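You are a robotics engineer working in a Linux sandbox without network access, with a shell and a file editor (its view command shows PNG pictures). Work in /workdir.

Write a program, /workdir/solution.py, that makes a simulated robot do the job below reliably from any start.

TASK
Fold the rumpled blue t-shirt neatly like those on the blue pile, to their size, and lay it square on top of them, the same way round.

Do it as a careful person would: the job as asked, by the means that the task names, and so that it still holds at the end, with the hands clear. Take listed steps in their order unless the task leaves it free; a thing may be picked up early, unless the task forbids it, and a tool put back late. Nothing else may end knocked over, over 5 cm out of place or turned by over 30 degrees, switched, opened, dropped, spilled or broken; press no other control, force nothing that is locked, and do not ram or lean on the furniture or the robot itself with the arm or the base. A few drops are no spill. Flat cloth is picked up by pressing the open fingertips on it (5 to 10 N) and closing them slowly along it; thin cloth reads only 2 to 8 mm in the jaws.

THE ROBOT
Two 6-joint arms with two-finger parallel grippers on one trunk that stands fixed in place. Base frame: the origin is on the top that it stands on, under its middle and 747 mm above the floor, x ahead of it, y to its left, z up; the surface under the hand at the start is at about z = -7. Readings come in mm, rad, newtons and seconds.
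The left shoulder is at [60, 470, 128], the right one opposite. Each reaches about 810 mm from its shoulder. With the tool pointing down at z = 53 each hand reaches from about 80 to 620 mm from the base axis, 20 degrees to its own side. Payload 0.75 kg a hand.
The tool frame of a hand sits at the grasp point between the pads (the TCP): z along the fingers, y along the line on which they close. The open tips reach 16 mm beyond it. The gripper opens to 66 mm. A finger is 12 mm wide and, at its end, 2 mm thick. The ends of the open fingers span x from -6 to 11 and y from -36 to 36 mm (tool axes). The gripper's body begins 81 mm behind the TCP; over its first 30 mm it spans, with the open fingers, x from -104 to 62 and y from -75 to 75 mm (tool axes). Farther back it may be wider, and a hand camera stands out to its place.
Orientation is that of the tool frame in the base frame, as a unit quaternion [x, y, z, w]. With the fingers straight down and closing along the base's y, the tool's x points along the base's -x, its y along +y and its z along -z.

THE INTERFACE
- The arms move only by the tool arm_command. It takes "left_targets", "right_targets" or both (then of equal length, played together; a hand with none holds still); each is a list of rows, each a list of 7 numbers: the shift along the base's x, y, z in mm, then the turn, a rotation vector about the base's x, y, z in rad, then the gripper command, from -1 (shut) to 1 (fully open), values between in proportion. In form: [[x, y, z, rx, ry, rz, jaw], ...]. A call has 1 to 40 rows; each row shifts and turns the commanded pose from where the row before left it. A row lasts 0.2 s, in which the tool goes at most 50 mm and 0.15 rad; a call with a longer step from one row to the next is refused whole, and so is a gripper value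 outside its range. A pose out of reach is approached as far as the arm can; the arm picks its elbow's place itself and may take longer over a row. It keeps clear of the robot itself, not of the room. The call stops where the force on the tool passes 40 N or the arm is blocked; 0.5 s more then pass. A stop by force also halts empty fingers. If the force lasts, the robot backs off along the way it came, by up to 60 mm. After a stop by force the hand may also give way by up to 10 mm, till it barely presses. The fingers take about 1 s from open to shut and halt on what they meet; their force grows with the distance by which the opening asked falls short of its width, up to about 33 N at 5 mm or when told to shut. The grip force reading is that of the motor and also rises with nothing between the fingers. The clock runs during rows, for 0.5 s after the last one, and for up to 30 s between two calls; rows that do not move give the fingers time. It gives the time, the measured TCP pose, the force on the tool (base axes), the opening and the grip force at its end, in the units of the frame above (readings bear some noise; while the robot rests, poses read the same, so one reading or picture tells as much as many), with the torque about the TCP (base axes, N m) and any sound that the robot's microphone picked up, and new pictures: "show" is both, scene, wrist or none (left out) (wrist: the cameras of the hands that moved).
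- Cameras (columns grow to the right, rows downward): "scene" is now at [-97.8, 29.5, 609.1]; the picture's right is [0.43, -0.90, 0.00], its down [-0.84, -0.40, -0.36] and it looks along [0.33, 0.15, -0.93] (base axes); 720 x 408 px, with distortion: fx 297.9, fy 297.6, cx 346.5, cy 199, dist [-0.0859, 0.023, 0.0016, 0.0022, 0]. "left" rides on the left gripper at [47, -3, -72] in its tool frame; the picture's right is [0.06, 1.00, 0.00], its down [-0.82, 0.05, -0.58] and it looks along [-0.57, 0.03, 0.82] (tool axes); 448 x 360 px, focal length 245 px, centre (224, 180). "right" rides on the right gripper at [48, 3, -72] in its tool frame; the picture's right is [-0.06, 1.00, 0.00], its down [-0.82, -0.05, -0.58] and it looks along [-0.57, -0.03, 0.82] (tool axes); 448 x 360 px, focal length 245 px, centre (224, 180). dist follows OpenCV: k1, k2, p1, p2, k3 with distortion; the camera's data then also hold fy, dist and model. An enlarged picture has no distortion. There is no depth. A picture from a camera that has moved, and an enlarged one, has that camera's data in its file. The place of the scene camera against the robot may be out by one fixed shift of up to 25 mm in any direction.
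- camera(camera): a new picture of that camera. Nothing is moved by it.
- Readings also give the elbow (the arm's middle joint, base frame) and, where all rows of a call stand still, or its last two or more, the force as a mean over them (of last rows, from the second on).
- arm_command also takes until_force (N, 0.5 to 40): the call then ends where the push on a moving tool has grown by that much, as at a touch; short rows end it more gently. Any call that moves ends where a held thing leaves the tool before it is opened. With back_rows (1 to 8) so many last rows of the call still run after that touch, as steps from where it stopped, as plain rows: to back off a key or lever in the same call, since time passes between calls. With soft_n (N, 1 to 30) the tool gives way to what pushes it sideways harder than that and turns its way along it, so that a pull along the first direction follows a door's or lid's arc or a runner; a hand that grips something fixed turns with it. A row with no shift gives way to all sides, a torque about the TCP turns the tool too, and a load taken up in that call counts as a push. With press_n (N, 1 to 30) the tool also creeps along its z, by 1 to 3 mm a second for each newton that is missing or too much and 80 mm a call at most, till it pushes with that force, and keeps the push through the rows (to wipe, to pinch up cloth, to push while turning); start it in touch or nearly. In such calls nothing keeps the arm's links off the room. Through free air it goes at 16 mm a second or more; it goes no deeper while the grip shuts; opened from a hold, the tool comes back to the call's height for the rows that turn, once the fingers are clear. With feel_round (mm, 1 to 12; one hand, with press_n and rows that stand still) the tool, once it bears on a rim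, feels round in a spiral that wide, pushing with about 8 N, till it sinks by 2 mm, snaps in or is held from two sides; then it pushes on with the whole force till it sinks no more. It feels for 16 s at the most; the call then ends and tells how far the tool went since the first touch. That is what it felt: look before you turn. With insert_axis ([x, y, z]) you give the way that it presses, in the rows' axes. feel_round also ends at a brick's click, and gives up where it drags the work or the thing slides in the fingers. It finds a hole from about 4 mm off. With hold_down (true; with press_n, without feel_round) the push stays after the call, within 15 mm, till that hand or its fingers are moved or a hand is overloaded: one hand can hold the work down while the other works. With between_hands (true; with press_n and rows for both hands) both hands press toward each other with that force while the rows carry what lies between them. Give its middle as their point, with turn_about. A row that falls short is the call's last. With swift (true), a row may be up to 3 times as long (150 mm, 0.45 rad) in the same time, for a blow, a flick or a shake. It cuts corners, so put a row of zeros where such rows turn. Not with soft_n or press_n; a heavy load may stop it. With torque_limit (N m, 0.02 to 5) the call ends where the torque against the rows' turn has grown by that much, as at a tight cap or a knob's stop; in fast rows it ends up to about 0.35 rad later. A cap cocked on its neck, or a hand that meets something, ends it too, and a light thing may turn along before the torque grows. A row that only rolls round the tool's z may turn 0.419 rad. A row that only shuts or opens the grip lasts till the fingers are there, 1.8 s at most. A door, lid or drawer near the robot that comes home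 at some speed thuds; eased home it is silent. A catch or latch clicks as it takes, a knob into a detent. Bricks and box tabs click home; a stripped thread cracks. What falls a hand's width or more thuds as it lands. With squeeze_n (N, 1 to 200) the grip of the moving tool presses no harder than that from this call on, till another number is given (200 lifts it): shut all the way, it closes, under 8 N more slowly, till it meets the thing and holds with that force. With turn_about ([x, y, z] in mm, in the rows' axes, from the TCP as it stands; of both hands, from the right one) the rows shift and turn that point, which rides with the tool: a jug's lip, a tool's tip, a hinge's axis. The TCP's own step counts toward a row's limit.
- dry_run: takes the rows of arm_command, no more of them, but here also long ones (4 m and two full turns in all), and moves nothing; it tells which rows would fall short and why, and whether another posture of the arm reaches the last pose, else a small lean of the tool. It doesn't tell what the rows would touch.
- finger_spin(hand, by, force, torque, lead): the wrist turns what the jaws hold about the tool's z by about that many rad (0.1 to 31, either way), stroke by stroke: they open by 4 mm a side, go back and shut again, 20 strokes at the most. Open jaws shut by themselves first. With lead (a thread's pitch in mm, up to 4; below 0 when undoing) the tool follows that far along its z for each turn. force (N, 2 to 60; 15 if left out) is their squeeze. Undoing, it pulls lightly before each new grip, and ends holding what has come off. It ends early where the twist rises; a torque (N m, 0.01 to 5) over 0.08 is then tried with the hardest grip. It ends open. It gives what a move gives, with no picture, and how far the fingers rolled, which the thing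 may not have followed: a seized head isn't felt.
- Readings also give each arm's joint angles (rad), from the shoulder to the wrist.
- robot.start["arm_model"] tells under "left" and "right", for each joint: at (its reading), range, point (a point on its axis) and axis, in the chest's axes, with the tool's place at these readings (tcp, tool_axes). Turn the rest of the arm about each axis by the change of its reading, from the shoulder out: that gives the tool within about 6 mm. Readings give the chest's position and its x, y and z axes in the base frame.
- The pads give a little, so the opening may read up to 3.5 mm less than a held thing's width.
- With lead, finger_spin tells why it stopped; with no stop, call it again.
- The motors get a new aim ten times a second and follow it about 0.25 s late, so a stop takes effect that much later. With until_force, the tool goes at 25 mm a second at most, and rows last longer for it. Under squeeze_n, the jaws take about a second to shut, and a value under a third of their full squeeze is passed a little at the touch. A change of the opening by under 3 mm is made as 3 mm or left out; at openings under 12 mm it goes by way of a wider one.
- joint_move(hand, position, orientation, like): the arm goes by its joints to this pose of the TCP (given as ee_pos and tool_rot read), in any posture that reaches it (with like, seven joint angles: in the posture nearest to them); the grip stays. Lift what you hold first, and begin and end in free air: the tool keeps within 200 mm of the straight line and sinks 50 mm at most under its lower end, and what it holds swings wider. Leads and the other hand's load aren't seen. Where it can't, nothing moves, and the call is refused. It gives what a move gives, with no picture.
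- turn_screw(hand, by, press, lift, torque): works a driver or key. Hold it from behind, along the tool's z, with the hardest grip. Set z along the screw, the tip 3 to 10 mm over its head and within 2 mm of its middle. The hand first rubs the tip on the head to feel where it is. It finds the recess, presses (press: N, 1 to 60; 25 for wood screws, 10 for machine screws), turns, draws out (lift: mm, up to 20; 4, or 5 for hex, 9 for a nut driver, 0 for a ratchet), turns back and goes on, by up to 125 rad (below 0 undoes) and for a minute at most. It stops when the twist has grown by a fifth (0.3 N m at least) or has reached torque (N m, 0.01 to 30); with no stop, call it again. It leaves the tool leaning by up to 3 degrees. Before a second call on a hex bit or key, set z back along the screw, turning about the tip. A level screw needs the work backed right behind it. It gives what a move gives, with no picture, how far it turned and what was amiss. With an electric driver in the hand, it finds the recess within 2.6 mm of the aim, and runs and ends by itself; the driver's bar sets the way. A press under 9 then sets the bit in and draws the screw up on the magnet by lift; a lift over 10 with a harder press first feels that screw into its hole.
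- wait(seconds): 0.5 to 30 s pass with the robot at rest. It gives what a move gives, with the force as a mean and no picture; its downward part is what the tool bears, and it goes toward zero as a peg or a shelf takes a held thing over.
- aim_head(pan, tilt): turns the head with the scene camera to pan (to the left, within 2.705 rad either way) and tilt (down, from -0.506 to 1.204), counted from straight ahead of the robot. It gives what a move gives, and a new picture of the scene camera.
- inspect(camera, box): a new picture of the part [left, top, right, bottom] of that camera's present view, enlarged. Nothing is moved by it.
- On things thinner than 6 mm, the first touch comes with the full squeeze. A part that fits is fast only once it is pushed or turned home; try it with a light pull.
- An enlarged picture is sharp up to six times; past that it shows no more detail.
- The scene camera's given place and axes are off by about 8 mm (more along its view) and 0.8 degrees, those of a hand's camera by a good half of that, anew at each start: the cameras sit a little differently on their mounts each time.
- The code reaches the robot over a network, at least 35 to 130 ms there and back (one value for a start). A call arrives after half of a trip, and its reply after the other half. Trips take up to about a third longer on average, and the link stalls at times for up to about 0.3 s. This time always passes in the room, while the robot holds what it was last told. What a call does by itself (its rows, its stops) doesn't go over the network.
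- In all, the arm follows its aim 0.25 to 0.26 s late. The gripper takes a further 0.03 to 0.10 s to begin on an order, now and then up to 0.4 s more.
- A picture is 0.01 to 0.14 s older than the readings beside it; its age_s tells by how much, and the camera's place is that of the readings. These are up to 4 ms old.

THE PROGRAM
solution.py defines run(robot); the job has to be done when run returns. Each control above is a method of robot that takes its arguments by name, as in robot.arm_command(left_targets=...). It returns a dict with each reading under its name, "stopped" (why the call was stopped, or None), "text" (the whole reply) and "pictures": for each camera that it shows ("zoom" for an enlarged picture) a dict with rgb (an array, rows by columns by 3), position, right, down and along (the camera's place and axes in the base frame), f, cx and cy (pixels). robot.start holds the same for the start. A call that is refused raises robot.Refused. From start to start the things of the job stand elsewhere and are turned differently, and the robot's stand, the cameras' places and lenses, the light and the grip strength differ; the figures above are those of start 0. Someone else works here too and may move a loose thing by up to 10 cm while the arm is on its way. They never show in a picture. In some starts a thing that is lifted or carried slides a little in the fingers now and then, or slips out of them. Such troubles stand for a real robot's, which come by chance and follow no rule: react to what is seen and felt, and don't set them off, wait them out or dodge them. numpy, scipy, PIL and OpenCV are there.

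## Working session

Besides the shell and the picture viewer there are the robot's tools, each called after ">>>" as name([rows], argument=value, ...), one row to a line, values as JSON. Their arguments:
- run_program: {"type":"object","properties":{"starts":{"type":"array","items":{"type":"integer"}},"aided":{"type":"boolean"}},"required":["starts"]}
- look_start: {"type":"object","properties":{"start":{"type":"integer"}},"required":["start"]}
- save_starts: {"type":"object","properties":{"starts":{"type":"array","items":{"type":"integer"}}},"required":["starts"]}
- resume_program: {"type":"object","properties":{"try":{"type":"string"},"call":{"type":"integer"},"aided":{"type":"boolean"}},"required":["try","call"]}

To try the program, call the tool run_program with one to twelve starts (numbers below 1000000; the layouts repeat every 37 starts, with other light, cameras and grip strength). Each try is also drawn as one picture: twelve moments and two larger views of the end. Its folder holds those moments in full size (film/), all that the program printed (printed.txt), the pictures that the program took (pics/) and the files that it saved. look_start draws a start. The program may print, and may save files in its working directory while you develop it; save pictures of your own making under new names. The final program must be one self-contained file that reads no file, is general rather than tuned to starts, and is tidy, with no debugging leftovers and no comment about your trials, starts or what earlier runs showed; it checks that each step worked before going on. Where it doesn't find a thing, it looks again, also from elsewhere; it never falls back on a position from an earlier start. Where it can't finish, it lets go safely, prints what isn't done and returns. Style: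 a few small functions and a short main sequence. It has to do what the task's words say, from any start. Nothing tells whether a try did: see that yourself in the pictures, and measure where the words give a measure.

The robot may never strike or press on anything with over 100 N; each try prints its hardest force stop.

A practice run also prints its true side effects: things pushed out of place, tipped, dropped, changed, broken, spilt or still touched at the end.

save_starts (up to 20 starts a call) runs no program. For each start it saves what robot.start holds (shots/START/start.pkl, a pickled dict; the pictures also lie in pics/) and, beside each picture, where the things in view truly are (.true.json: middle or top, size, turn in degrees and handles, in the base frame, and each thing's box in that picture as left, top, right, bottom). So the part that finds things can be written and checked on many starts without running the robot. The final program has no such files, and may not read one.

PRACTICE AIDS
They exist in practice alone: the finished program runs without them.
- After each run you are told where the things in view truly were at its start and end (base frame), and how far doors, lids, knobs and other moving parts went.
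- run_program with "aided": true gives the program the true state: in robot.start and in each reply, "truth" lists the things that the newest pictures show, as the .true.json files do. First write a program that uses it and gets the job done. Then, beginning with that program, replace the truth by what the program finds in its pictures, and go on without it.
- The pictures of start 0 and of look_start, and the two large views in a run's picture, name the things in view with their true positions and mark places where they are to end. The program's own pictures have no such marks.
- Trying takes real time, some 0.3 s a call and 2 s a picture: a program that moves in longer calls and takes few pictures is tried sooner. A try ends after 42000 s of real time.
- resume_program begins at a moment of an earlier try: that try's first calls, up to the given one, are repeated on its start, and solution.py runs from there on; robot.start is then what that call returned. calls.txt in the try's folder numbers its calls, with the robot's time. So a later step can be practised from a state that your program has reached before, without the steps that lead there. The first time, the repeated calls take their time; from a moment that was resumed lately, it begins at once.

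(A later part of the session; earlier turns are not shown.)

```bash
cd /workdir && cat src/c_survey.py src/c_z_pattern.py src/d_unfold.py
```

```text
# ---------------------------------------------------------------- finding things

LETTERS = np.array([-77, 0])  # the lettering's place on a folded shirt, from its middle toward its collar


class Pile:
    """The pile of folded shirts: middle, size, height and the direction of the collars."""

    def __init__(self, rig, top):
        for cam in rig.search(rig.look(at_height([[x, y] for x in (-120, rig.edge[0]) for y in (0, 460)], top / 2))):
            views = [sample(cam, at_height(GRID, z)) for z in (rig.table + 5, top)]
            (self.shadow, _), (upper, spot) = [printed_blob(view, rig.blue) for view in views]
            if area(spot) > 1200:
                break
        else:
            raise Setback("the pile is not in sight")
        middle, size, turn = cv2.minAreaRect(outline(self.shadow & upper).astype(np.float32))
        turn += 90 * (size[0] < size[1])
        self.middle, self.width, self.length, self.top = np.array(middle), min(size) + 12, max(size) + 16, top
        self.collar = wrap(turn + 180 * ((GRID[spot].mean(0) - middle) @ unit(turn) > 0))
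        self.side = cv2.boxPoints((middle, (self.length, self.width), turn))[:, 1].min()
        white = self.local(GRID[lettering(views[1], rig.blue) > 0]) - LETTERS
        self.letters, self.emblem = white[(np.abs(white) < [24, 62]).all(1)], area(spot)
        self.bounds = ndimage.binary_dilation(upper, iterations=6) | (self.distance(GRID) < 22)

    def local(self, points):
        return turned(points - self.middle, -self.collar)

    def distance(self, points):
        return length(np.maximum(np.abs(self.local(points)) - [self.length / 2, self.width / 2], 0))

    def view(self, rig, thick):
        """Top view of what lies so thick on the pile."""
        z = self.top + thick
        return sample(rig.look(at_height(self.middle + 190 * unit(np.r_[0:360:45]).T, z)), at_height(GRID, z))

    def covered(self, rig):
        """Whether something lies on the pile."""
        offset = self.offset(rig, self.view(rig, 0))
        return offset is None or length(offset) > 5

    def offset(self, rig, view):
        """How the lettering in a view lies against that of the pile: toward the collar, across, and turned."""
        votes = cv2.GaussianBlur(lettering(view, rig.blue), (0, 0), 1) - (self.distance(GRID) > 30)
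        match, *place, turn = best_fit(votes, self.letters, self.collar + np.r_[-30:31:2])
        return np.r_[self.local(place) - LETTERS, turn - self.collar] if match > 0.15 else None

    def check(self, rig):
        """Make sure that the shirt lies square and smooth on the pile, with nothing sticking out."""
        view = self.view(rig, 16)
        (cloth, spot), offset = printed_blob(view, rig.blue), self.offset(rig, view)
        if offset is None or (np.abs(offset) > [18, 19, 9]).any():
            raise Setback("the shirt does not lie square on the pile")
        if area(spot) < 0.75 * self.emblem:
            raise Setback("the shirt does not lie smooth on the pile")
        if area(cloth & ~self.bounds) > 200:
            raise Setback("the shirt sticks out beyond the pile")


def shirt_view(rig, thick=4):
    """Top view of the work area and the mask of the loose shirt in it."""
    window = [[x, y] for x in (-90, min(rig.edge[0] + 20, 520)) for y in (-440, 260)]
    for cam in rig.search(rig.look(at_height(window, 0))):
        view = sample(cam, at_height(GRID, rig.table + 4))
        cloth = np.minimum(blueness(view), blueness(sample(cam, at_height(GRID, rig.table + thick)))) > rig.blue
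        found = blobs(cloth & ~ndimage.binary_dilation(rig.pile.shadow, iterations=3), 4000)
        if found:
            return view, found[0]
    raise Lost("the shirt is not in sight")


def survey(rig):
    """Calibrate the camera, choose the work frame, and find the table and the pile."""
    rig.park()
    rig.mirror[1], rig.error = 1, np.zeros(6)
    rig.error = mounting_error(rig.aim(0.0))
    for cam in rig.search(rig.camera(rig.scene)):
        view = sample(cam, at_height(GRID, rig.table))
        rig.blue = 0.55 * np.median(np.r_[blueness(view)[blueness(view) > 0.33], 0.6])
        _, spot = printed_blob(view, rig.blue)
        if spot.any():
            break
    else:
        raise Setback("the pile is not in sight")
    rig.mirror[1] = np.sign(GRID[spot][:, 1].mean())
    rig.edge = far_edge(sample(rig.camera(rig.scene), at_height(GRID, rig.table)))
    pile = Pile(rig, rig.table + 60)
    top = rig.press({L: (pile.middle, bearing(L, pile.middle), 0)}, 20, 3, pile.top + 6)
    rig.park([L])
    rig.pile = Pile(rig, top)


# A flat shirt: u across from its middle, v up from its hem. Its sides are folded in along u = +-FOLD.
HEM, CUFF, SLEEVE, FOLD, NECK = np.array([[152, 0], [205, 246], [253, 327], [85, 416], [54, 432]], float)
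HALF = np.array([HEM, [162, 259], CUFF, SLEEVE, [150, 384], FOLD, NECK, [25, 424]])
WAIST, SEAM = np.array([[99, 20], [115, 379]], float)  # where the fold line is pinched
PATTERN = np.r_[HALF, HALF[::-1] * [-1, 1]]
RIM = np.concatenate([np.linspace(a, b, int(length(b - a) / 5), endpoint=False)
                      for a, b in zip(PATTERN, np.roll(PATTERN, -1, 0))])


class Shirt:
    """The flat pattern, matched to the part of the shirt that lies on the table in front of the hands."""

    def __init__(self, view, mask, flat, turns):
        self.flat, self.face_up = flat, area(printed(view, mask)) > 100
        self.area = area(mask & flat)
        self.depth = CELL * (ndimage.distance_transform_edt(mask) - ndimage.distance_transform_edt(~mask))
        votes = cv2.resize(np.float32(flat * (2.0 * mask - 1)), None, fx=0.25, fy=0.25, interpolation=cv2.INTER_AREA)
        cell, middle, found = 4 * CELL, np.array([0, 220]), []
        for turn in turns:
            shape = turned(PATTERN - middle, turn)[:, ::-1] / cell + 40
            stencil = cv2.fillPoly(np.zeros((81, 81), np.float32), [np.int32(shape * 8)], 1, shift=3)
            score = cv2.filter2D(votes, -1, stencil, borderType=cv2.BORDER_CONSTANT)
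            best = ORIGIN + cell * (np.array(np.unravel_index(score.argmax(), score.shape)) + 0.4)
            found.append((score.max() / votes.clip(0).sum(), *(best - turned(middle, turn)), turn))
        self.match, *pose = max(found)
        self.pose, self.misfit = self.refine(np.array(pose), np.ones(len(RIM)))

    def refine(self, start, weights):
        """The pose that best lays the weighted rim on the outline, and how far off it still is."""
        def read(field, pose):
            cells = (pose[:2] + turned(RIM, pose[2]) - ORIGIN) / CELL
            return ndimage.map_coordinates(field, cells.T, order=1, output=float)
        weights = weights * read(self.flat, start)
        pose = least_squares(lambda p: np.r_[weights * read(self.depth, p), 0.1 * (p - start)], start,
                             loss="soft_l1", f_scale=3).x
        return pose, np.abs(read(self.depth, pose)) @ weights / max(weights.sum(), 1e-6)

    def find(self, point):
        """Where a point of the pattern lies, how the cloth is turned there, and the misfit around it."""
        pose, misfit = self.refine(self.pose, np.exp(-(length(RIM - point) / 130) ** 2))
        return pose[:2] + turned(point, pose[2]), pose[2], misfit

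    def spot(self, place):
        """The point of the pattern that lies at a place."""
        return turned(place - self.pose[:2], -self.pose[2])


# ---------------------------------------------------------------- opening the shirt out

STEPS = 12  # the most times that the shirt is laid out in one attempt
NEAT = 0.93  # the share of a neatly laid shirt that matches the pattern

# Pairs of points for the left and the right hand. Laying the shirt out by the second pair bares the first.
HOLDS = [(WAIST, SEAM), (HEM, SEAM)]

# Ways in which the shirt hangs: the x at which each hand begins to lay it down, and how deep it hangs there.
# Held across its middle it hangs doubled, and held by a side it lands with that side folded in.
DOUBLED, CORNERED, CREASED = ((70, 50), (255, 255)), ((40, -40), (275, 305)), ((70, -40), (235, 305))


def nip(rig, hand, tip, outward):
    """The place for a pinch that takes an edge or corner, with one finger outside it.

    The left hand has only one way round, from which it turns along with the shirt and twists no corner.
    """
    point = tip - 4 * unit(outward)
    return point, rig.stance(hand, point, [outward + 90] if hand == L else [outward + 90, outward - 90]), outward + 180


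def take_tip(rig, hand, toward=None):
    """Pinch the shirt's sharpest tip, or the one that lies farthest in a direction."""
    _, mask = shirt_view(rig)
    tips = corners(mask, 45 if toward is None else 25)
    if toward is not None:
        edge = outline(mask)
        ahead = edge @ unit(toward)
        tips.sort(key=lambda c: -c[0] @ unit(toward))
        tips.insert(sum(p @ unit(toward) > ahead.max() - 35 for p, _ in tips), (edge[ahead.argmax()], toward))
    for tip, outward in tips:
        try:
            place = nip(rig, hand, tip, outward)
        except Setback:
            continue
        if rig.room(tip) > 20 and length(GRID[rig.pile.shadow] - tip).min() > 30:
            return rig.pinch({hand: place}, EDGE)
    raise Lost("no tip of the shirt is within reach")


def trail(rig, hand):
    """Let the shirt hang from one hand, lay its lowest point down and take that with the other hand.

    Gives the length of cloth between the hands.
    """
    other, here = HANDS[hand == L], rig.tip(hand)
    if hand == R:
        start, way = [np.clip(rig.edge[0] - 160, 170, 240), min(rig.pile.side - 70, 60)], -90
    else:
        start, way = [min(rig.edge[0] - 200, 170), -90], np.interp(rig.pile.side, [60, 200], [15, 55])

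    def stage(gone, z):
        return {hand: ([*(start + gone * unit(way)), z], -72 * OUT[hand])}
    rig.release([other])
    rig.park([other])
    rig.move({hand: ([(here[0] + 220) / 2, min(here[1], 20), max(here[2], 250)], rig.heading(hand))},
             stage(80, 450), stage(0, 520))
    rig.grip([hand], 0, 4)
    if hand == R:
        rig.move(stage(0, 470), stage(140, 350), stage(270, 230), {R: ([240, start[1] - 480, 25], 90)}, step=32)
        take_tip(rig, L, way + 180)
        return rig.span() + 20
    for short in (0, 140):
        rig.move(stage(0, 470 - short), stage(140, 350 - short), stage(190, 300 - short), step=32)
        if min((GRID[shirt_view(rig)[1]] - start) @ unit(way)) < 75:
            break
    take_tip(rig, R, way + 180)
    return length(HEM - SLEEVE * [-1, 1]) - 40 - short


def lay_out(rig, span, hang):
    """Hang the shirt from both hands and lay it out away from the robot, along the table's far edge."""
    firsts, depths = hang
    away = rig.away()
    y = turned(rig.pile.middle, -away)[1] - rig.pile.width / 2
    y = min(y + 45, 180) if hang == DOUBLED else min(y - 75, 60)
    last = min(rig.edge[0] - 16, 430 if hang == DOUBLED else 378 + 0.3 * y)
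    wound = 115 * (hang == CORNERED)  # the left hand turns along with the corner that it holds

    def stage(xs, z, lean=0):
        left, right = turned(np.c_[xs, [y, y - span]], away)
        out = right - SHOULDER[R][:2]
        push = out * max(115 / length(out) - 1, 0)
        high = max(rig.table + z, rig.pile.top + 50 - 4 * rig.pile.distance(left + push))
        return {L: ([*(left + push), high], away - 90 + wound, 0 if wound else -lean),
                R: ([*(right + push), rig.table + z], away + 90, lean)}

    def ahead(z, first, depth):
        wiped = np.clip(last - 1.1 * (depth - 23), first + 35, first + 75)
        return np.interp(z, [max(depth - 15 - (last - wiped) / 1.1, 8), depth - 15, depth + 15], [last, wiped, first])

    def laying(z):
        return stage([ahead(z, *side) for side in zip(firsts, depths)], z, 30 * max(1 - z / 280, 0))
    rig.move({h: (np.maximum(rig.tip(h), [130, -np.inf, 170]), rig.heading(h)) for h in HANDS},
             stage([200, 200], min(depths[1] + 60, 420)), laying(min(depths[1] + 50, 420)), step=38)
    rig.move(laying(depths[1] + 20), step=8)
    rig.move(*map(laying, np.linspace(depths[1] - 15, 8, 8)), step=32)


def laid_shirt(rig, hang):
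    """The shirt as it lies in front of the hands that have laid it out."""
    view, mask = shirt_view(rig)
    ahead = (GRID - rig.tip(R)[:2]) @ unit(rig.away())
    return Shirt(view, mask, (ahead < -50) & ~rig.pile.shadow & np.isfinite(view[..., 0]),
                 range(0, 360, 3) if hang == DOUBLED else range(150, 220, 3))


def grip_at(rig, shirt, hand, point):
    """The place for a pinch at a point of the pattern, which has to lie flat and bare."""
    place, turn, misfit = shirt.find(point)
    while off_plates(place - [20, 0]) < 26:
        place = place + [0, 2]
    if misfit > 9 or place[0] > rig.tip(hand)[0] - 90:
        raise Setback("the shirt does not lie open")
    return place, rig.stance(hand, place, [turn + 90 * OUT[hand]]), turn + 180


def next_hold(rig, shirt, least_match):
    """The best pair of points to hold next, and the pinches that it takes; None if there is none."""
    if shirt.match < least_match or shirt.area < 45000 or abs(wrap(shirt.pose[2])) < 100:
        return None
    for pair in [np.multiply(pair, [side, 1]) for pair in HOLDS for side in (1, -1)]:
        kept = pair[0, 1] == HEM[1]
        if kept and length(shirt.spot(rig.tip(L)[:2]) - pair[0]) > 80:
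            continue
        try:
            return pair, {h: grip_at(rig, shirt, h, p) for h, p in zip(HANDS, pair) if h == R or not kept}
        except Setback:
            continue
    return None


def take_any(rig):
    """Pinch the shirt by a tip, or from above where it lies on the pile; gives the hand that holds it."""
    rig.clear()
    for hand in (R, L):
        try:
            take_tip(rig, hand)
            return hand
        except Lost:
            continue
    if not rig.pile.covered(rig):
        raise Lost("the shirt is not in sight or out of reach")
    place = rig.pile.middle + 70 * unit(rig.pile.collar)
    rig.pinch({L: (place, bearing(L, place), 0)}, INSIDE, rig.pile.top + 30)
    return L


def pick_up(rig):
    """Get hold of a tip of the shirt with the right hand, wherever it is."""
    hand = next((h for h in (R, L) if rig.opening[h] == 0 and rig.holds(h)), None) or take_any(rig)
    if rig.pile.distance(rig.tip(hand)[:2]) < 60:
        rig.release([HANDS[hand == L]])
        rig.move({hand: ([max(rig.tip(hand)[0], 170), min(rig.tip(hand)[1], 200), 420], rig.heading(hand))})
    if hand == L:
        trail(rig, L)


def change_hold(rig, shirt, stuck):
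    """Take the tip that points at the robot: a sleeve with the right hand, a corner of the hem with the left.

    Of two corners, the one is preferred from which the shirt will hang without a twist.
    """
    _, mask = shirt_view(rig)
    known = shirt.match > 0.85 and shirt.area > 60000 and abs(wrap(shirt.pose[2] - 225)) < 60
    toward = shirt.pose[2] - 45 if known else 210 if stuck else 170
    tip = max((p for p, _ in corners(mask, 35)), key=lambda p: p @ unit(toward), default=ORIGIN)
    sleeve = any(30 < length(p - tip) < 105 for p, _ in corners(mask, 30))
    hand = R if (stuck or sleeve) and not known else L
    rig.shift({L: [0, -45, 0]}, step=15)
    rig.release([hand])
    take_tip(rig, hand, toward)
    return hand


def open_out(rig):
    """From any state, try to lay the shirt out face down with its far side folded in."""
    pick_up(rig)
    span, hang, face_down, changes = trail(rig, R), DOUBLED, False, []
    for _ in range(STEPS):
        lay_out(rig, span, hang)
        shirt = laid_shirt(rig, hang)
        if face_down and shirt.match > NEAT:
            rig.release(HANDS)
            return rig.park()
        hold = next_hold(rig, shirt, NEAT if hang == CREASED else 0.85)
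        if hold is None:
            changes.append(change_hold(rig, shirt, changes[-2:] == [L, L]))
            span, hang, face_down = trail(rig, changes[-1]), DOUBLED, False
        else:
            (left, right), places = hold
            rig.release(places)
            rig.pinch(places, INSIDE)
            span = length(left - right) - length(shirt.find(right)[0] - places[R][0])
            span, hang = (span + 6, CREASED) if L in places else (span - 15, CORNERED)
            face_down, changes = hang == CREASED and shirt.face_up, []
    raise Setback("the shirt does not lie open")
```

```bash
cd /workdir && cat src/e_fold.py src/z_main.py dev/wrap.py dev/j4.py dev/j5.py dev/mk.py
```

```text
# ---------------------------------------------------------------- folding and stacking

SHOULDERS = 62  # how far below its collar the folded shirt is carried
FREE = np.array([240, 20])  # where both wrists have the most play


class Folded:
    """The partly folded shirt, in a frame that is turned with it: its outline and its bounds."""

    def __init__(self, rig, thick, turn=None):
        _, mask = shirt_view(rig, thick)
        points, edge = GRID[mask], outline(mask)
        _, size, tilt = cv2.minAreaRect(edge.astype(np.float32))
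        self.fill = area(mask) / np.prod(size)
        if turn is None and self.fill > 0.84:
            turn = wrap(tilt, 90)
        elif turn is None:
            turns = np.r_[-30:30:0.5]
            ahead = edge @ unit(turns)
            turn = turns[np.exp(-((ahead - np.percentile(ahead, 92, axis=0)) / 5) ** 2).sum(0).argmax()]
        self.turn, self.points, self.edge = turn, turned(points, -turn), turned(edge, -turn)
        (self.near, self.right), (self.far, self.left) = np.percentile(self.points, [1, 99], axis=0) + [[-2], [2]]
        self.right = self.edge[:, 1].min()

    def checked(self, *size):
        """Make sure that it is a neat rectangle of about this width and length."""
        if self.fill < 0.83 or np.abs(np.subtract(size, [self.far - self.near, self.left - self.right])).max() > 22:
            raise Setback("a fold did not come out neat")
        return self

    def place(self, x, y):
        return turned([x, y], self.turn)

    def sides(self, y):
        """Where the near and the far side lie around a y."""
        return np.percentile(self.points[np.abs(self.points[:, 1] - y) < 35, 0], [1, 99]) + [-2, 2]

    def corners(self, end, depth):
        """Points near the far and the near corner of the left (1) or the right (-1) end, so far in from that end."""
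        near, far = self.sides(self.left - 30 if end > 0 else self.right + 55)
        return np.array([[x, end * (max(end * self.edge[np.abs(self.edge[:, 0] - x) < 5, 1]) - depth)]
                         for x in (far - 15, near + 17)])

    def gripped(self, grips):
        return turned([grips[h][0] for h in HANDS], -self.turn)

    def sighted(self, rig, guess):
        """How far the collar end has been drawn; dark places are the arms and count neither way."""
        end = self.points[self.points[:, 1] < self.right + 150]
        around = self.place(*(guess + [end[:, 0].mean(), self.right])) + 170 * unit(np.r_[0:360:45]).T
        view = sample(rig.look(at_height(around, 0)), at_height(GRID, rig.table + 6))
        cloth, red = blueness(view) > rig.blue, np.nan_to_num(view[..., 0])
        votes = np.where(cloth, 1.0, -1.0 * (red > 0.5 * np.percentile(red[red > 0], 80)))
        votes *= (turned(GRID, -self.turn)[..., 1] < self.right + guess[1] + 65) & (rig.room(GRID) > 5)
        shifts = guess + np.mgrid[-45:46:3, -45:46:3].reshape(2, -1).T
        cells = (turned(end + shifts[:, None], self.turn) - ORIGIN) / CELL
        scores = ndimage.map_coordinates(votes, cells.T, order=1).sum(0)
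        return shifts[np.argmax(scores - 0.03 * length(shifts - guess) ** 2)]


def carried(grips, shifts, heights, lean=0, toward=0):
    """The stage with the hands shifted from their grips, and their fingers leaning toward a direction."""
    shifts, heights = np.broadcast_to(shifts, (2, 2)), np.broadcast_to(heights, 2)
    return {h: ([*(grips[h][0] + v), z], grips[h][1], lean * unit(toward - grips[h][1])[1])
            for h, v, z in zip(HANDS, shifts, heights)}


def fold_side(rig):
    """Pull the near sleeve flat and fold the near side in to the width of the pile."""
    shirt = Folded(rig, 8)
    tips = np.array([shirt.edge[np.argmax(shirt.edge @ [-1, 1])] - [0, 16],
                     shirt.edge[np.argmax(shirt.edge @ [-1, -0.4])]])
    grips = rig.pinch({h: nip(rig, h, shirt.place(*tip), shirt.turn + 180) for h, tip in zip(HANDS, tips)}, EDGE)
    tips = shirt.gripped(grips) - [4, 0]
    flat = [shirt.far - FOLD[0] - SLEEVE[0], shirt.right + NECK[1] - SLEEVE[1] - 5]
    pull = np.clip(flat - tips[1], [-50, -35], 0)
    grips[R] = grips[R][0] + shirt.place(*pull), grips[R][1] - 0.4 * pull[1]
    widths = rig.pile.width - np.array([25, 14])
    back = np.clip(28 - rig.room(shirt.place(shirt.far, -100)), 0, 30)
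    ways = 2 * ([shirt.sides(y)[1] - x for x, y in tips] - widths - [0, pull[0]]) - [25, 30]

    def stage(part):
        return carried(grips, np.outer(part * ways - back, unit(shirt.turn)),
                       rig.table + 14 + (15 + 0.3 * ways) * np.sin(np.pi * part), 30 * part, shirt.turn + 180)
    rig.move(stage(0), step=15)
    ways += 2 * (back + np.clip(Folded(rig, 8, shirt.turn).far - shirt.far, -30 - back, 0))
    rig.move(*map(stage, np.linspace(0.2, 1, 5)), step=25)
    now = Folded(rig, 8)
    ways += np.clip(2 * ([np.ptp(now.sides(y)) for y in (now.left - 30, now.right + 100)] - widths), 0, 60)
    rig.move(stage(1), step=15)
    rig.release(HANDS)
    rig.park()
    return Folded(rig, 10).checked(rig.pile.width - 18, NECK[1] - 8)


def fold_half(rig, strip):
    """Draw the strip within reach of both hands and fold its hem up, to the length of the pile."""
    rig.pitch[R] = 30
    grips = rig.pinch({h: (p, rig.stance(h, p, [strip.turn]), strip.turn - 90)
                       for h, p in zip(HANDS, turned(strip.corners(1, 4), strip.turn))}, EDGE)
    short = np.clip(2 * rig.pile.length - NECK[1] + 32, 50, SHOULDERS - 2)
    across, along = [strip.sides(strip.right + short).mean(), strip.right + short] - strip.gripped(grips).mean(0)
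    draw = min(rig.pile.side - 30, 70) - strip.place(strip.near, strip.right + rig.pile.length)[1]
    shift = np.array([-10, max(draw, 0)])

    def stage(y, z, x=0):
        return carried(grips, strip.place(*(shift + [across + x, y])), rig.table + z)
    rig.move(carried(grips, strip.place(0, -45), rig.table + 110), stage(-60, 150, 10), step=25)
    rig.pitch[R] = 12
    rig.move(stage(0.52 * along, 150, 15), stage(0.68 * along, 135, 20), step=25)
    shift = strip.sighted(rig, shift)
    rig.pitch[R] = 30
    rig.move(stage(0.82 * along, 100), stage(0.95 * along, 45), step=25)
    rig.settle(stage(along, 26))
    rig.release(HANDS, dict.fromkeys(HANDS, [*strip.place(0, -38), 3]))
    rig.park()
    return Folded(rig, 16).checked(rig.pile.width - 15, rig.pile.length - 2)


class Packet:
    """The folded shirt, carried by both sides near its collar.

    Facing is the direction in which its collar would point if it lay face down. Depth is the distance from
    the hands to its fold, and skew is by how much that is longer for the right hand than for the left.
    """

    def __init__(self, rig, shirt):
        near, far = shirt.sides(shirt.right + SHOULDERS + 10)
        self.rig, self.pile, self.place = rig, rig.pile, shirt.place((near + far) / 2, shirt.right + SHOULDERS)
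        self.width, self.depth, self.facing = far - near, shirt.left - shirt.right - SHOULDERS, shirt.turn - 90
        self.swing = wrap(self.pile.collar + 180 - self.facing)
        self.sense = np.sign(self.swing)
        self.twist, self.skew = {L: 0, R: 180 - 180 * self.sense}, 14

    def outward(self, hand):
        return self.facing + 90 * self.sense * OUT[hand]

    def grips(self, place, span):
        points = {h: place + span / 2 * unit(self.outward(h)) for h in HANDS}
        return {h: (p, np.clip(self.facing + self.twist[h], *(bearing(h, p) + np.r_[-158, 166])), self.outward(h) + 180)
                for h, p in points.items()}

    def stage(self, place, z, lean, span, skew=0):
        out = self.grips(place, span)[R][0] - SHOULDER[R][:2]
        place = place - out * max(1 - (838 - 0.39 * z) / length(out), 0)
        return {h: (np.r_[point, z] - OUT[h] * skew / 2, heading, *(lean * unit(inward - heading)[::-1]))
                for h, (point, heading, inward) in self.grips(place, span).items()}

    def over_pile(self, back, up, wider=0):
        """The stage with the hands short of their place and above the pile, by these parts of the depth."""
        ahead = unit(self.pile.collar)
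        span = (self.rig.tip(L) - self.rig.tip(R))[:2] @ unit(self.outward(L)) + wider
        return self.stage(self.place - back * self.depth * ahead, self.pile.top + up * self.depth, 45, span,
                          self.skew * np.r_[(1 - back) * ahead, up])

    def lift(self):
        """Pick it up, going toward its fold till it hangs free, and swing it into line with the pile."""
        self.rig.pitch = {L: 20, R: 0}
        self.rig.pinch(self.grips(self.place, self.width - 35), ALL_LAYERS)
        span = self.rig.span() - 6
        way = [self.stage(self.place - back * unit(self.facing), self.rig.table + z, lean, span)
               for back, z, lean in ((30, 80, 10), (70, 190, 15))]
        for _ in range(2):
            self.facing += self.swing / 2
            way.append(self.stage(FREE, self.pile.top + self.depth + 30, 25, span))
        self.rig.move(*way, step=30)

    def turn_over(self):
        """With the fingers leaning at each other, half a turn of both hands brings them round to the front.

        The shirt is drawn taut only after that.
        """
        z, span, way = self.pile.top + self.depth + 30, self.rig.span(), []
        for part in (0, 1, 1, 1, 1):
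            self.twist = {h: self.twist[h] - 45 * part * self.sense * OUT[h] for h in HANDS}
            way.append(self.stage(FREE, z, 50, span))
        self.rig.move(*way, self.stage(FREE, z, 50, span + 24))
        self.rig.leeway = 18
        if min(self.rig.read(h, "finger_gap") for h in HANDS) < 3.3:
            raise Setback("some layers slipped out of the fingers")

    def lay(self):
        """Set its fold down on the pile and lay the rest down from there, again if it lands askew."""
        for _ in range(4):
            self.place = self.pile.middle + ((self.depth - SHOULDERS) / 2 - 24) * unit(self.pile.collar)
            self.rig.move(self.over_pile(1.0, 1.22), step=25)
            self.rig.move(self.over_pile(1.0, 0.93), step=12)
            self.rig.move(self.over_pile(0.7, 0.84), self.over_pile(0.45, 0.67), self.over_pile(0.22, 0.42), step=20)
            self.rig.settle(self.over_pile(0, 0.14))
            if self.align():
                return
        raise Setback("the shirt does not come down square on the pile")

    def align(self):
        """Try to draw it into place by its lettering. It is only pulled, as pushing would crease it."""
        for part in (0.5, 0.7, 1):
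            offset = self.pile.offset(self.rig, self.pile.view(self.rig, 24))
            if offset is None:
                return False
            along, across, turn = offset - [(self.depth + SHOULDERS - self.pile.length) / 2, 0, 0]
            skew = np.clip(0.65 * self.sense * (turn - across), -30, 30)
            self.skew += skew
            if abs(skew) > 14 or along > 10:
                return False
            self.place = self.place + max(-part * along, abs(skew) / 2 - 4) * unit(self.pile.collar)
            self.rig.settle(self.over_pile(0, 0.16))
        return True

    def let_go(self):
        """Slip the fingers out sideways."""
        self.rig.grip(HANDS, 32)
        self.rig.move(self.over_pile(0, 0.3, 64), step=12)
        self.rig.shift(dict.fromkeys(HANDS, [0, 0, 45]))
        self.rig.leeway = 0

    def smooth(self):
        """Press the chest down on both sides and stroke it outward. The left arm needs more to overcome its friction."""
        rig, place = self.rig, self.place + 10 * unit(self.pile.collar)
        rig.opening = dict.fromkeys(HANDS, 12)
        rig.move(self.stage(place, self.pile.top + 75, 38, 100))
        rig.settle(self.stage(place, self.pile.top + 30, 38, 100))
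        rig.touch(HANDS, 12, 2)
        rig.touch([L], 12, 6)
        rig.shift({h: [*(18 * unit(self.outward(h))), 0] for h in HANDS}, step=5)
        rig.shift(dict.fromkeys(HANDS, [0, 0, 70]))


def stack(rig, shirt):
    """Turn the folded shirt over and lay it square on the pile."""
    rig.pile = Pile(rig, rig.pile.top)
    packet = Packet(rig, shirt)
    packet.lift()
    packet.turn_over()
    packet.lay()
    packet.let_go()
    packet.smooth()
    rig.park()
    rig.pile.check(rig)


# ---------------------------------------------------------------- the job

ATTEMPTS = 7


def run(robot):
    rig = Rig(robot)
    for _ in range(ATTEMPTS):
        try:
            if rig.pile is None:
                survey(rig)
            open_out(rig)
            strip = fold_side(rig)
            stack(rig, fold_half(rig, strip))
            return print("The shirt lies folded on the pile.")
        except (Setback, robot.Refused) as trouble:
            print(f"Setback: {trouble}.")
    try:
        rig.clear()
    except (Setback, robot.Refused) as trouble:
        print(f"The hands could not be cleared: {trouble}.")
    print("Not done: the shirt does not lie neatly folded on the pile.")


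# ================================================================ DEV ONLY
import time as _time, sys as _sys, traceback as _tb, pickle as _pk
_T0=_time.time(); _N=[0]
def log(*a): print(*a,file=open('log.txt','a'))
def _where():
    f=_sys._getframe(2); n=[]
    while f and f.f_code.co_name not in('run','job'):
        if f.f_code.co_name[0] not in '_<': n.append(f.f_code.co_name)
        f=f.f_back
    return '.'.join([x for x in n[::-1] if x!='follow'][-3:])
def _state(s,hands=()):
    r=s.now; t=[t for t in r.get('truth') or [] if 'own_corners' in t]
    I=lambda v:str(np.round(v).astype(int).tolist()).replace(' ','')
    return ' '.join([f"#{_N[0]} t{r['time']} r{_time.time()-_T0:.0f} {(r['stopped'] or '')[:80]}"]+[f"|{h[0]} {I(s.tip(h))} h{s.heading(h):.0f} t{np.degrees(np.arccos(np.clip(-s.rot(h).apply([0,0,1])[2],-1,1))):.0f} F{I(s.read(h,'force')*s.mirror)} g{s.read(h,'finger_gap')}" for h in hands]+[' T'+I(np.array(t[0]['own_corners']+[t[0]['neck']])*s.mirror) if t else ''])
class _Count:
    def __init__(s,r): s._r=r
    def __getattr__(s,k):
        v=getattr(s._r,k)
        if k in('start','Refused'): return v
        def f(**kw): _N[0]+=1; r=v(**kw); _last['truth']=r.get('truth'); return r
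        return f
_play=Rig.play
def _p(s,rows,**o):
    t0=s.now['time']; _play(s,rows,**o); log(_where(),_state(s,rows))
    n=len(list(rows.values())[0])
    if s.now['time']-t0<.2*n+.2: log('SHORT',_N[0],n,__import__('re').findall(r'row \d+: ([^;]*; short by [\d.]*)',s.now['text'])[:1])
    t=[t for t in s.now.get('truth') or [] if 'yaw' in t and 'folded' in t['name'] and 'own_corners' not in t]
    if t:
        t=max(t,key=lambda t:t['centre'][2]); p=np.r_[t['centre'],t['yaw']]
        if p[2]>38: _top[1]=dict(centre=list(map(float,t['centre'])),yaw=float(t['yaw']))
        if p[2]>38 and abs(p-_top.setdefault(0,p)).max()>2: log('PILE MOVED',_N[0],_where(),p-_top[0]); _top[0]=p
_top={}
Rig.play=_p
def _save(name,im): cv2.imwrite(f'v{_N[0]:03d}_{name}.png',np.ascontiguousarray(np.nan_to_num(im).clip(0,255).astype(np.uint8)[:,:,::-1]))
_last={}
def _px(p): return (int(CELLS[1]-1-round((p[1]-ORIGIN[1])/CELL)),int(CELLS[0]-1-round((p[0]-ORIGIN[0])/CELL)))
def _flush(): cv2.imwrite(_last['name'],_last['im'][70:410,110:570,::-1])
_sv=shirt_view
def shirt_view(rig,*a,**k):
    view,mask=_sv(rig,*a,**k); im=np.ascontiguousarray(np.nan_to_num(view).astype(np.uint8)[::-1,::-1])
    np.savez_compressed(f'm{_N[0]:03d}.npz',mask=mask,view=np.nan_to_num(view).astype(np.uint8))
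    for x in range(-100,600,100):
        for y in range(-500,400,100): cv2.drawMarker(im,_px((x,y)),(255,255,0) if x*y else (255,255,255),0,3)
    _last.update(im=im,name=f'v{_N[0]:03d}_top.png'); _flush(); return view,mask
def mark(pts,col=(255,0,255)):
    for p in np.reshape(pts,(-1,2)): cv2.circle(_last['im'],_px(p),1,col,-1)
    _flush()
_press=Rig.press
def _pr(s,places,opening,*a,**k):
    if 'im' in _last:
        for h,(p,hd,*_) in places.items():
            d=unit(hd+90)*opening/2; cv2.line(_last['im'],_px(p-d),_px(p+d),(255,0,0) if h==R else (0,255,0),1)
        _flush()
    return _press(s,places,opening,*a,**k)
Rig.press=_pr
_init=Shirt.__init__
def _i(s,*a,**k):
    _init(s,*a,**k); log('shirt',round(s.match,2),s.pose.round(),round(s.misfit,1),'up' if s.face_up else 'down',s.area)
    for p in s.pose[:2]+turned(RIM[::2],s.pose[2]): cv2.circle(_last['im'],_px(p),0,(255,0,255),-1)
    _flush()
Shirt.__init__=_i
_nh=next_hold
def next_hold(rig,shirt,m):
    r=_nh(rig,shirt,m); log('HOLD spots',[shirt.spot(rig.tip(h)[:2]).round().tolist() for h in HANDS],'->',r and (r[0].tolist(),list(r[1]))); return r
_fi=Folded.__init__
def _f(s,*a,**k):
    _fi(s,*a,**k); s.neck=_neck(a[0]); log('FOLDED turn',round(s.turn,1),'near,far,right,left',np.round([s.near,s.far,s.right,s.left]),'size',round(s.far-s.near),round(s.left-s.right),round(s.fill,2))
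Folded.__init__=_f
def wr(rig,tag=''):
    for h in HANDS: _save(f'w{h[0]}',rig.robot.camera(camera=rig.name(h))['pictures'][rig.name(h)]['rgb'])
def peek(rig):
    P=rig.pile; t=np.linspace(-150,150,240); g=at_height(P.middle+turned(np.stack(np.meshgrid(t,t,indexing='ij'),-1),P.collar),P.top+20)
    if _last.get('t')!=rig.now['time']: rig.look(g[::239,::239])
    im=np.ascontiguousarray(np.nan_to_num(sample(_last['cam'],g)).astype(np.uint8)); cv2.rectangle(im,(44,28),(196,212),(255,0,0),1); _save('wp',im)
_si=Folded.sighted
def _neck(rig):
    t=[t for t in rig.now.get('truth') or [] if 'own_corners' in t]
    return (np.array(t[0]['neck'])*rig.mirror)[:2] if t else None
_lk=Rig.look
def _l(s,*a): _last.update(cam=_lk(s,*a),t=s.now['time']); return _last['cam']
Rig.look=_l
def _s(s,rig,g):
    r=_si(s,rig,g); (x,y),hh,n=s.place((s.near+s.far)/2,s.right+g[1]),170,260
    t=np.linspace(hh,-hh,n); im=np.nan_to_num(sample(_last['cam'],at_height(np.stack(np.meshgrid(x+t,y+t,indexing='ij'),-1),rig.table+6))); im=np.ascontiguousarray(im.astype(np.uint8))
    cv2.polylines(im,[np.int32((hh-(turned(s.edge+r,s.turn)-[x,y]))[:,::-1]*n/2/hh)],True,(255,0,0),1); _save('ws',im)
    tr=None if s.neck is None or _neck(rig) is None else turned(_neck(rig)-s.neck,-s.turn)
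    log('SIGHT',(r-g).round(),'err',tr is not None and (r-tr).round())
    return r if tr is None or length(r-tr)<9 else tr
Folded.sighted=_s
def _true(rig):
    T=_last.get('truth') or []; s=[t for t in T if 'own_corners' in t]; p=_top.get(1)
    if s and p:
        s=s[0]; a=p['yaw']+90; a+=180*(abs(wrap(a*rig.mirror[1]-rig.pile.collar))>90)
        f=lambda v:(turned(np.array(v)[...,:2]-p['centre'][:2],-a)*[1,rig.mirror[1]]).round().astype(int).tolist()
        log('TRUEP c',f(s['centre']),'corners',f(s['corners']),'neck',f(s['neck']),'mid/top',s['centre'][2]-p['centre'][2]-10,s['top_z']-p['centre'][2]-10,'open',s.get('lies_open'))
_of=Pile.offset
def _o(s,*a):
    r=_of(s,*a); c,sp=printed_blob(a[1],a[0].blue); peek(a[0]); log('OFFSET',None if r is None else r.round(),'emblem',round(area(sp)/s.emblem,2),'out',area(c&~s.bounds)); _true(a[0]); return r
Pile.offset=_o
_survey=survey
def survey(rig):
    _survey(rig); p=rig.pile
    log('survey',rig.mirror[1],np.round(rig.edge,2),'pile',p.middle.round(),round(p.collar,1),round(p.width),round(p.length),round(p.top,1),'table',round(rig.table,1))
    _pk.dump({k:(dict(v.__dict__,shadow=np.packbits(v.shadow),bounds=np.packbits(v.bounds)) if k=='pile' else v) for k,v in rig.__dict__.items() if k not in('robot','now','scene','opening')},open('state.pkl','wb'))
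def resumed(robot,state,n):
    import zlib,base64
    rig=Rig(robot); st=_pk.loads(zlib.decompress(base64.b64decode(state))); _N[0]=n
    p=Pile.__new__(Pile); p.__dict__=st['pile']; p.shadow=np.unpackbits(p.shadow)[:CELLS[0]*CELLS[1]].reshape(CELLS)>0; p.bounds=np.unpackbits(p.bounds).reshape(CELLS)>0 if hasattr(p,'bounds') else None; st['pile']=p; rig.__dict__.update(st)
    open('state.pkl','wb').write(zlib.decompress(base64.b64decode(state)))
    rig.aim(0.0); rig.opening={h:0 if rig.read(h,'finger_gap')<18 else float(rig.read(h,'finger_gap')) for h in HANDS}
    return rig
STATE=None
def run(robot):
    robot=_Count(robot)
    try:
        rig=resumed(robot,*STATE[min(STATE,key=lambda t:abs(t-robot.start['time']))]) if STATE else Rig(robot)
        job(rig)
    except Exception as e:
        log('FAILED',_tb.format_exc()[-700:] if not isinstance(e,Setback) else e)
STEPS=10
def job(rig):
    for k in range(5):
        try:
            if rig.pile is None: survey(rig)
            open_out(rig)
            log('== fold_side'); s=fold_side(rig)
            log('== fold_half'); p=fold_half(rig,s)
            log('== stack'); stack(rig,p)
            log('DONE')
            if rig.now['time']<290 and int(abs(rig.robot.start['left_ee_pos'][0])*10)%2:
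                pick_up(rig); lay_out(rig,trail(rig,R),DOUBLED); laid_shirt(rig,DOUBLED); rig.aim(0.0); rig.grip([L],0)
            return
        except Setback as e:
            log('SETBACK',e)
            if rig.now['time']>330 or 'DONE' in open('log.txt').read(): return
def job(rig):
    log('== stack'); stack(rig,Folded(rig,16)); log('DONE')
# usage: mk.py dev/jN.py [run call]  -> solution.py = src/[a-y]_*.py + dev/wrap.py + job (+ saved survey state for resuming)
import sys,glob,zlib,base64
s=''.join(open(f).read() for f in sorted(glob.glob('src/[a-y]_*.py')))+open('dev/wrap.py').read()+open(sys.argv[1]).read()
if len(sys.argv)>2:
    import re
    st={}
    for run,n in zip(sys.argv[2::2],sys.argv[3::2]):
        t=float(re.search(r'#%s t([\d.]+)'%n,open(f'runs/{run}/log.txt').read())[1])
        st[t]=(base64.b64encode(zlib.compress(open(f'runs/{run}/state.pkl','rb').read())),int(n))
    print(list(st)); s+='\nSTATE=%r\n'%st
compile(s,'s','exec'); open('solution.py','w').write(s)
```

```bash
cd /workdir && cat dev/off.py && grep -h -B2 -A1 'HOLD.*None' runs/060_*/log.txt | cut -c1-160 | head -70; ls runs/060_start86 | head -50
```

```text
# offline helpers: exec(open('dev/off.py').read())
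import sys,glob,json,os
sys.path.insert(0,'/workdir')
from dev.util import load,grid,save
if os.path.exists('tmp/a.png'): os.remove('tmp/a.png')
for f in sorted(glob.glob('src/[a-y]_*.py')): exec(open(f).read())
def ld(f):
    p=load(f); p['dist']=np.array(p.get('dist') or [0]*5,float); p.setdefault('fy',p['f']); return p
def px(p): return tuple(((np.asarray(p[:2])-ORIGIN)/CELL).round().astype(int)[::-1].tolist())
open_out.lay_out.move #34 t67.2 r916  |l [425,184,3] h-89 t31 F[-15,9,0] g2.4 |r [425,-290,3] h90 t30 F[-12,-3,-1] g2.1  T[[430,192,12],[179,45,15],[218,-283,-1
shirt 0.97 [310. 115. 204.] 4.3 down 63572.0
HOLD spots [[-134.0, -16.0], [63.0, 416.0]] -> None
open_out.change_hold.shift #37 t69.1 r957  |l [429,143,3] h-89 t31 F[-18,12,0] g2.4  T[[434,151,12],[181,45,14],[218,-283,-1],[267,-90,-4],[418,-285,-4]]
--
open_out.lay_out.move #33 t63.6 r960  |l [248,174,11] h-89 t30 F[-3,2,3] g2.6 |r [249,-270,5] h91 t31 F[-6,-2,2] g2.6  T[[170,-37,-3],[228,173,18],[241,171,12],
shirt 0.76 [225.  75. 238.] 2.9 up 3900.0
HOLD spots [[-95.0, -34.0], [279.0, 206.0]] -> None
open_out.change_hold.shift #36 t65.4 r1015  |l [249,132,7] h-88 t30 F[-7,8,1] g2.6  T[[169,-46,-3],[227,141,14],[240,132,8],[240,-282,18],[217,-79,2]]
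--
open_out.lay_out.move #59 t110.6 r1932  |l [246,172,11] h-90 t30 F[-5,1,2] g2.1 |r [251,-316,5] h90 t31 F[-6,-1,3] g2.9  T[[242,161,-2],[83,41,-3],[122,-276,-2]
shirt 0.9 [190.  96. 207.] 7.1 up 32832.0
HOLD spots [[-85.0, -42.0], [135.0, 394.0]] -> None
open_out.change_hold.shift #62 t112.4 r1970  |l [249,132,8] h-89 t30 F[-6,8,2] g2.1  T[[238,125,-3],[91,36,-3],[121,-276,-2],[178,-115,-3],[254,-309,-1]]
--
open_out.lay_out.move #90 t165.3 r2757  |l [248,172,12] h-90 t30 F[-2,-2,3] g2.3 |r [250,-281,6] h91 t31 F[-7,-1,3] g2.3  T[[152,84,-2],[250,164,0],[146,-138,20
shirt 0.87 [230. 134. 194.] 9.5 down 37292.0
HOLD spots [[-26.0, -32.0], [78.0, 409.0]] -> None
open_out.change_hold.shift #93 t167.1 r2794  |l [249,132,8] h-89 t31 F[-7,8,0] g2.3  T[[156,80,-2],[250,135,-1],[147,-141,20],[78,-199,-3],[258,-287,0]]
--
open_out.lay_out.move #116 t210.0 r3460  |l [246,173,11] h-89 t30 F[-2,1,3] g2.3 |r [249,-316,5] h91 t30 F[-8,-2,5] g2.3  T[[275,95,8],[271,27,-4],[125,-186,1],
shirt 0.95 [472.  35. 159.] 2.8 down 6088.0
HOLD spots [[260.0, -48.0], [83.0, 407.0]] -> None
open_out.change_hold.shift #119 t211.8 r3499  |l [247,132,8] h-89 t30 F[-7,8,1] g2.3  T[[282,76,-8],[271,11,-25],[126,-184,2],[253,-150,-3],[246,-262,0]]
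--
open_out.lay_out.move #153 t281.2 r4488  |l [247,173,12] h-89 t30 F[-5,4,3] g2.6 |r [249,-142,13] h90 t30 F[-4,-3,1] g2.6  T[[236,201,1],[122,87,12],[258,-123,1
shirt 0.86 [173.   4. 303.] 3.2 down 9664.0
HOLD spots [[-101.0, 155.0], [164.0, -16.0]] -> None
open_out.change_hold.shift #156 t283.0 r4522  |l [249,131,9] h-89 t30 F[-6,9,1] g2.6  T[[238,171,3],[124,81,12],[258,-124,15],[197,77,2],[211,-28,5]]
--
open_out.lay_out.move #180 t326.1 r4943  |l [243,167,19] h-90 t30 F[-1,-11,2] g2.3 |r [249,-312,10] h91 t31 F[-6,8,5] g3.1  T[[174,48,1],[248,162,28],[193,-167,
shirt 0.91 [295.  97. 184.] 6.1 down 25544.0
HOLD spots [[47.0, -74.0], [71.0, 405.0]] -> None
open_out.change_hold.shift #183 t327.9 r4966  |l [246,133,13] h-89 t30 F[-6,4,1] g2.3  T[[176,41,2],[251,128,22],[193,-175,2],[80,-228,-3],[245,-305,-2]]
--
open_out.lay_out.move #207 t373.2 r5369  |l [247,172,12] h-89 t30 F[-4,1,2] g2.1 |r [251,-316,6] h91 t31 F[-6,0,3] g1.8  T[[83,31,-3],[93,-237,-3],[222,-316,7],
shirt 0.94 [  73. -112.  271.] 4.7 down 37728.0
HOLD spots [[-279.0, 180.0], [208.0, 173.0]] -> None
open_out.change_hold.shift #210 t374.9 r5386  |l [248,132,8] h-89 t30 F[-6,8,1] g2.1  T[[87,32,-3],[92,-238,-3],[224,-321,7],[244,128,3],[211,-97,4]]
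--
open_out.lay_out.move #235 t423.4 r5770  |l [248,173,10] h-89 t30 F[-5,4,2] g2.6 |r [251,-296,4] h91 t31 F[-6,-3,3] g2.6  T[[102,-88,23],[251,-298,3],[60,-192,-
shirt 0.91 [ 452. -197.   53.] 9.1 down 39456.0
HOLD spots [[173.0, 385.0], [-200.0, 102.0]] -> None
open_out.change_hold.shift #238 t425.2 r5793  |l [249,131,7] h-89 t30 F[-6,8,0] g2.6  T[[102,-87,22],[251,-298,2],[60,-192,-3],[243,145,2],[101,52,2]]
--
open_out.lay_out.move #273 t489.3 r6581  |l [248,172,11] h-89 t30 F[-2,2,2] g2.3 |r [250,-299,6] h90 t31 F[-6,-3,3] g2.6  T[[273,160,-11],[175,58,-3],[131,-240,
shirt 0.75 [515.  -8. 136.] 6.1 down 16484.0
HOLD spots [[316.0, 58.0], [-15.0, 393.0]] -> None
open_out.change_hold.shift #276 t491.1 r6605  |l [250,131,8] h-89 t30 F[-6,9,1] g2.3  T[[280,146,-16],[174,53,-3],[131,-240,5],[103,-77,-3],[218,-291,1]]
--
open_out.lay_out.move #299 t533.3 r6952  |l [246,173,11] h-89 t30 F[-3,0,3] g2.3 |r [251,-317,6] h91 t31 F[-7,-1,3] g2.3  T[[132,-135,15],[229,-299,9],[78,-209,
shirt 0.93 [ 458. -230.   50.] 5.9 down 33936.0
HOLD spots [[172.0, 421.0], [-199.0, 103.0]] -> None
open_out.change_hold.shift #302 t535.1 r6969  |l [248,133,8] h-89 t30 F[-7,8,1] g2.3  T[[130,-139,14],[225,-306,8],[78,-209,-3],[248,124,11],[111,33,0]]
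--
open_out.lay_out.move #325 t577.6 r7212  |l [246,172,13] h-89 t30 F[-6,2,2] g2.3 |r [250,-316,6] h90 t31 F[-7,-2,3] g1.8  T[[213,-236,-3],[243,-239,-3],[266,-55
shirt 0.65 [224. -29. 226.] 3.4 up 9700.0
HOLD spots [[-160.0, -124.0], [189.0, 217.0]] -> None
open_out.change_hold.shift #328 t579.3 r7227  |l [249,132,10] h-89 t30 F[-7,7,1] g2.3  T[[214,-240,-3],[244,-243,-3],[264,-68,7],[146,5,-2],[244,141,22]]
--
open_out.lay_out.move #352 t627.3 r7572  |l [246,171,13] h-89 t30 F[-4,-1,2] g1.8 |r [250,-272,8] h91 t31 F[-6,0,2] g2.3  T[[203,-269,-3],[147,-220,0],[107,77,-
shirt 0.9 [ 178. -252.  331.] 8.6 down 34940.0
HOLD spots [[-148.0, 402.0], [72.0, 17.0]] -> None
open_out.change_hold.shift #355 t629.0 r7592  |l [250,133,9] h-88 t31 F[-7,7,1] g1.8  T[[203,-272,-3],[145,-222,0],[101,62,-3],[288,16,-26],[261,131,-2]]
--
open_out.lay_out.move #32 t65.3 r1129  |l [412,207,12] h-87 t31 F[-14,4,6] g4.2 |r [436,-228,5] h93 t31 F[-15,-4,1] g4.7  T[[259,-19,-1],[394,236,7],[408,212,4]
shirt 0.87 [325.  96. 238.] 5.6 up 20500.0
HOLD spots [[-141.0, 14.0], [215.0, 266.0]] -> None
open_out.change_hold.shift #35 t67.2 r1200  |l [416,171,12] h-86 t31 F[-14,11,4] g4.1  T[[261,-31,-1],[399,202,9],[411,174,3],[433,-232,11],[324,-52,4]]
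--
calls.txt
film
film.png
log.txt
m012.npz
m024.npz
m034.npz
m046.npz
m059.npz
m071.npz
m075.npz
m082.npz
m084.npz
m089.npz
m105.npz
m178.npz
m191.npz
m201.npz
m202.npz
m206.npz
m219.npz
pics
printed.txt
solution.py
state.pkl
v012_top.png
v024_top.png
v034_top.png
v046_top.png
v059_top.png
v071_top.png
v075_top.png
v082_top.png
v084_top.png
v089_top.png
v098_ws.png
v105_top.png
v119_wp.png
v121_wp.png
v125_wp.png
v152_wp.png
v161_wp.png
v178_top.png
v191_top.png
v201_top.png
v202_top.png
v206_top.png
v219_top.png
```

```bash
cd /workdir && python3 dev/brief.py '060_*' | cut -c1-260
```

```text
060:111 ME636 .97x .96F .96T .97 [172 430 0.94] PM109 fold_half.move [ 1 6 0 -3] [182 215 0.9] [-4 -7 0] emblem 0.94 out 21844.0 c [164,206] neck [205,192] mid/top 25.0 202.0 #159 t313 SETBACK the shirt sticks out beyond the pile; STOP#187 stopped in row 11 (l
060:113 E400 .98F .96T .97T .97 [170 423 0.93] [169 224 0.9] [7 1 8] emblem 1.02 out 0.0 c [0,8] neck [103,42] mid/top 12.0 34.0 #141 t292 DONE;
060:114 E268 .76x .9x STOP#66 stopped in row 8 (left hand): #74 t126 SETBACK an arm did not get to its place; .87x .95x #121 t214 SETBACK the shirt is not in sight; .86x PM170 open_out.trail.move [-1 -5 0 -3] .91x .94x .91x .75x .93x .65x .9x STOP#380 stopped 
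060:116 E448 .87x .94x .95x .98x .97F .89T .94T .94 [177 427 0.89] [184 223 0.85] [ 18 -30 28] emblem 0.86 out 552.0 c [20,-14] neck [99,43] mid/top 15.0 40.0 #246 t466 SETBACK the shirt does not lie square on the pile;
060:119 E424 .96F .97T .95T .97 [165 422 0.94] [171 219 0.91] [ 7 -1 6] emblem 1.04 out 0.0 c [-8,11] neck [106,43] mid/top 13.0 38.0 #143 t290 DONE;
060:120 ME748 .9x .98F .95T .95 [178 424 0.93] [180 224 0.92] [10 1 8] emblem 0.91 out 148.0 c [-14,10] neck [92,35] mid/top 14.0 44.0 #163 t326 DONE;
060:122 E436 .86x .99F .91T .93 [174 432 0.92] [186 229 0.88] [8 2 6] emblem 0.98 out 0.0 c [-6,5] neck [101,25] mid/top 16.0 45.0 #159 t300 DONE;
060:126 ME600 .95x .97F .88T .98 [184 430 0.84] 206 214 0.84 #121 t237 SETBACK a fold did not come out neat; .98x .98F .96T .97T .96 [178 434 0.89] [182 225 0.92] [16 13 10] emblem 0.86 out 0.0 c [-5,11] neck [93,37] mid/top 13.0 47.0 #282 t564 SETBACK the shi
060:75 E480 .98F .97T .98T .99 [174 430 0.91] [179 219 0.89] PM139 stack.smooth.shift [-2 -3 0 1] [5 7 2] emblem 1.0 out 36.0 c [3,17] neck [105,28] mid/top 12.0 34.0 #140 t285 DONE;
060:86 E356 .97F .97T .96T .96 [172 429 0.87] [176 223 0.89] PM129 stack.let_go.grip [-2 -4 4 0] PM131 stack.let_go.shift [-2 -5 -5 1] PM147 smooth.touch.grip [3 1 0 3] PM149 stack.smooth [3 0 1 4] [-17 -18 24] emblem 0.0 out 504.0 c [-16,11] neck [68,6] mid/t
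060:87 E412 .98F .96T .97T .97 [173 421 0.91] [177 210 0.9] [ 1 0 12] emblem 0.0 out 160.0 c [5,19] neck [106,49] mid/top 16.0 40.0 #143 t288 SETBACK the shirt does not lie square on the pile; .92x .94x .93F .82x .96F .88T .9x .96x PM346 pinch.press.settle [ 9
060:94 E396 .98x .91x .98F .97T .98 [174 425 0.92] [176 227 0.91] [ 7 4 10] emblem 0.92 out 376.0 c [-7,17] neck [110,47] mid/top 14.0 35.0 #189 t365 SETBACK the shirt does not lie square on the pile;
```

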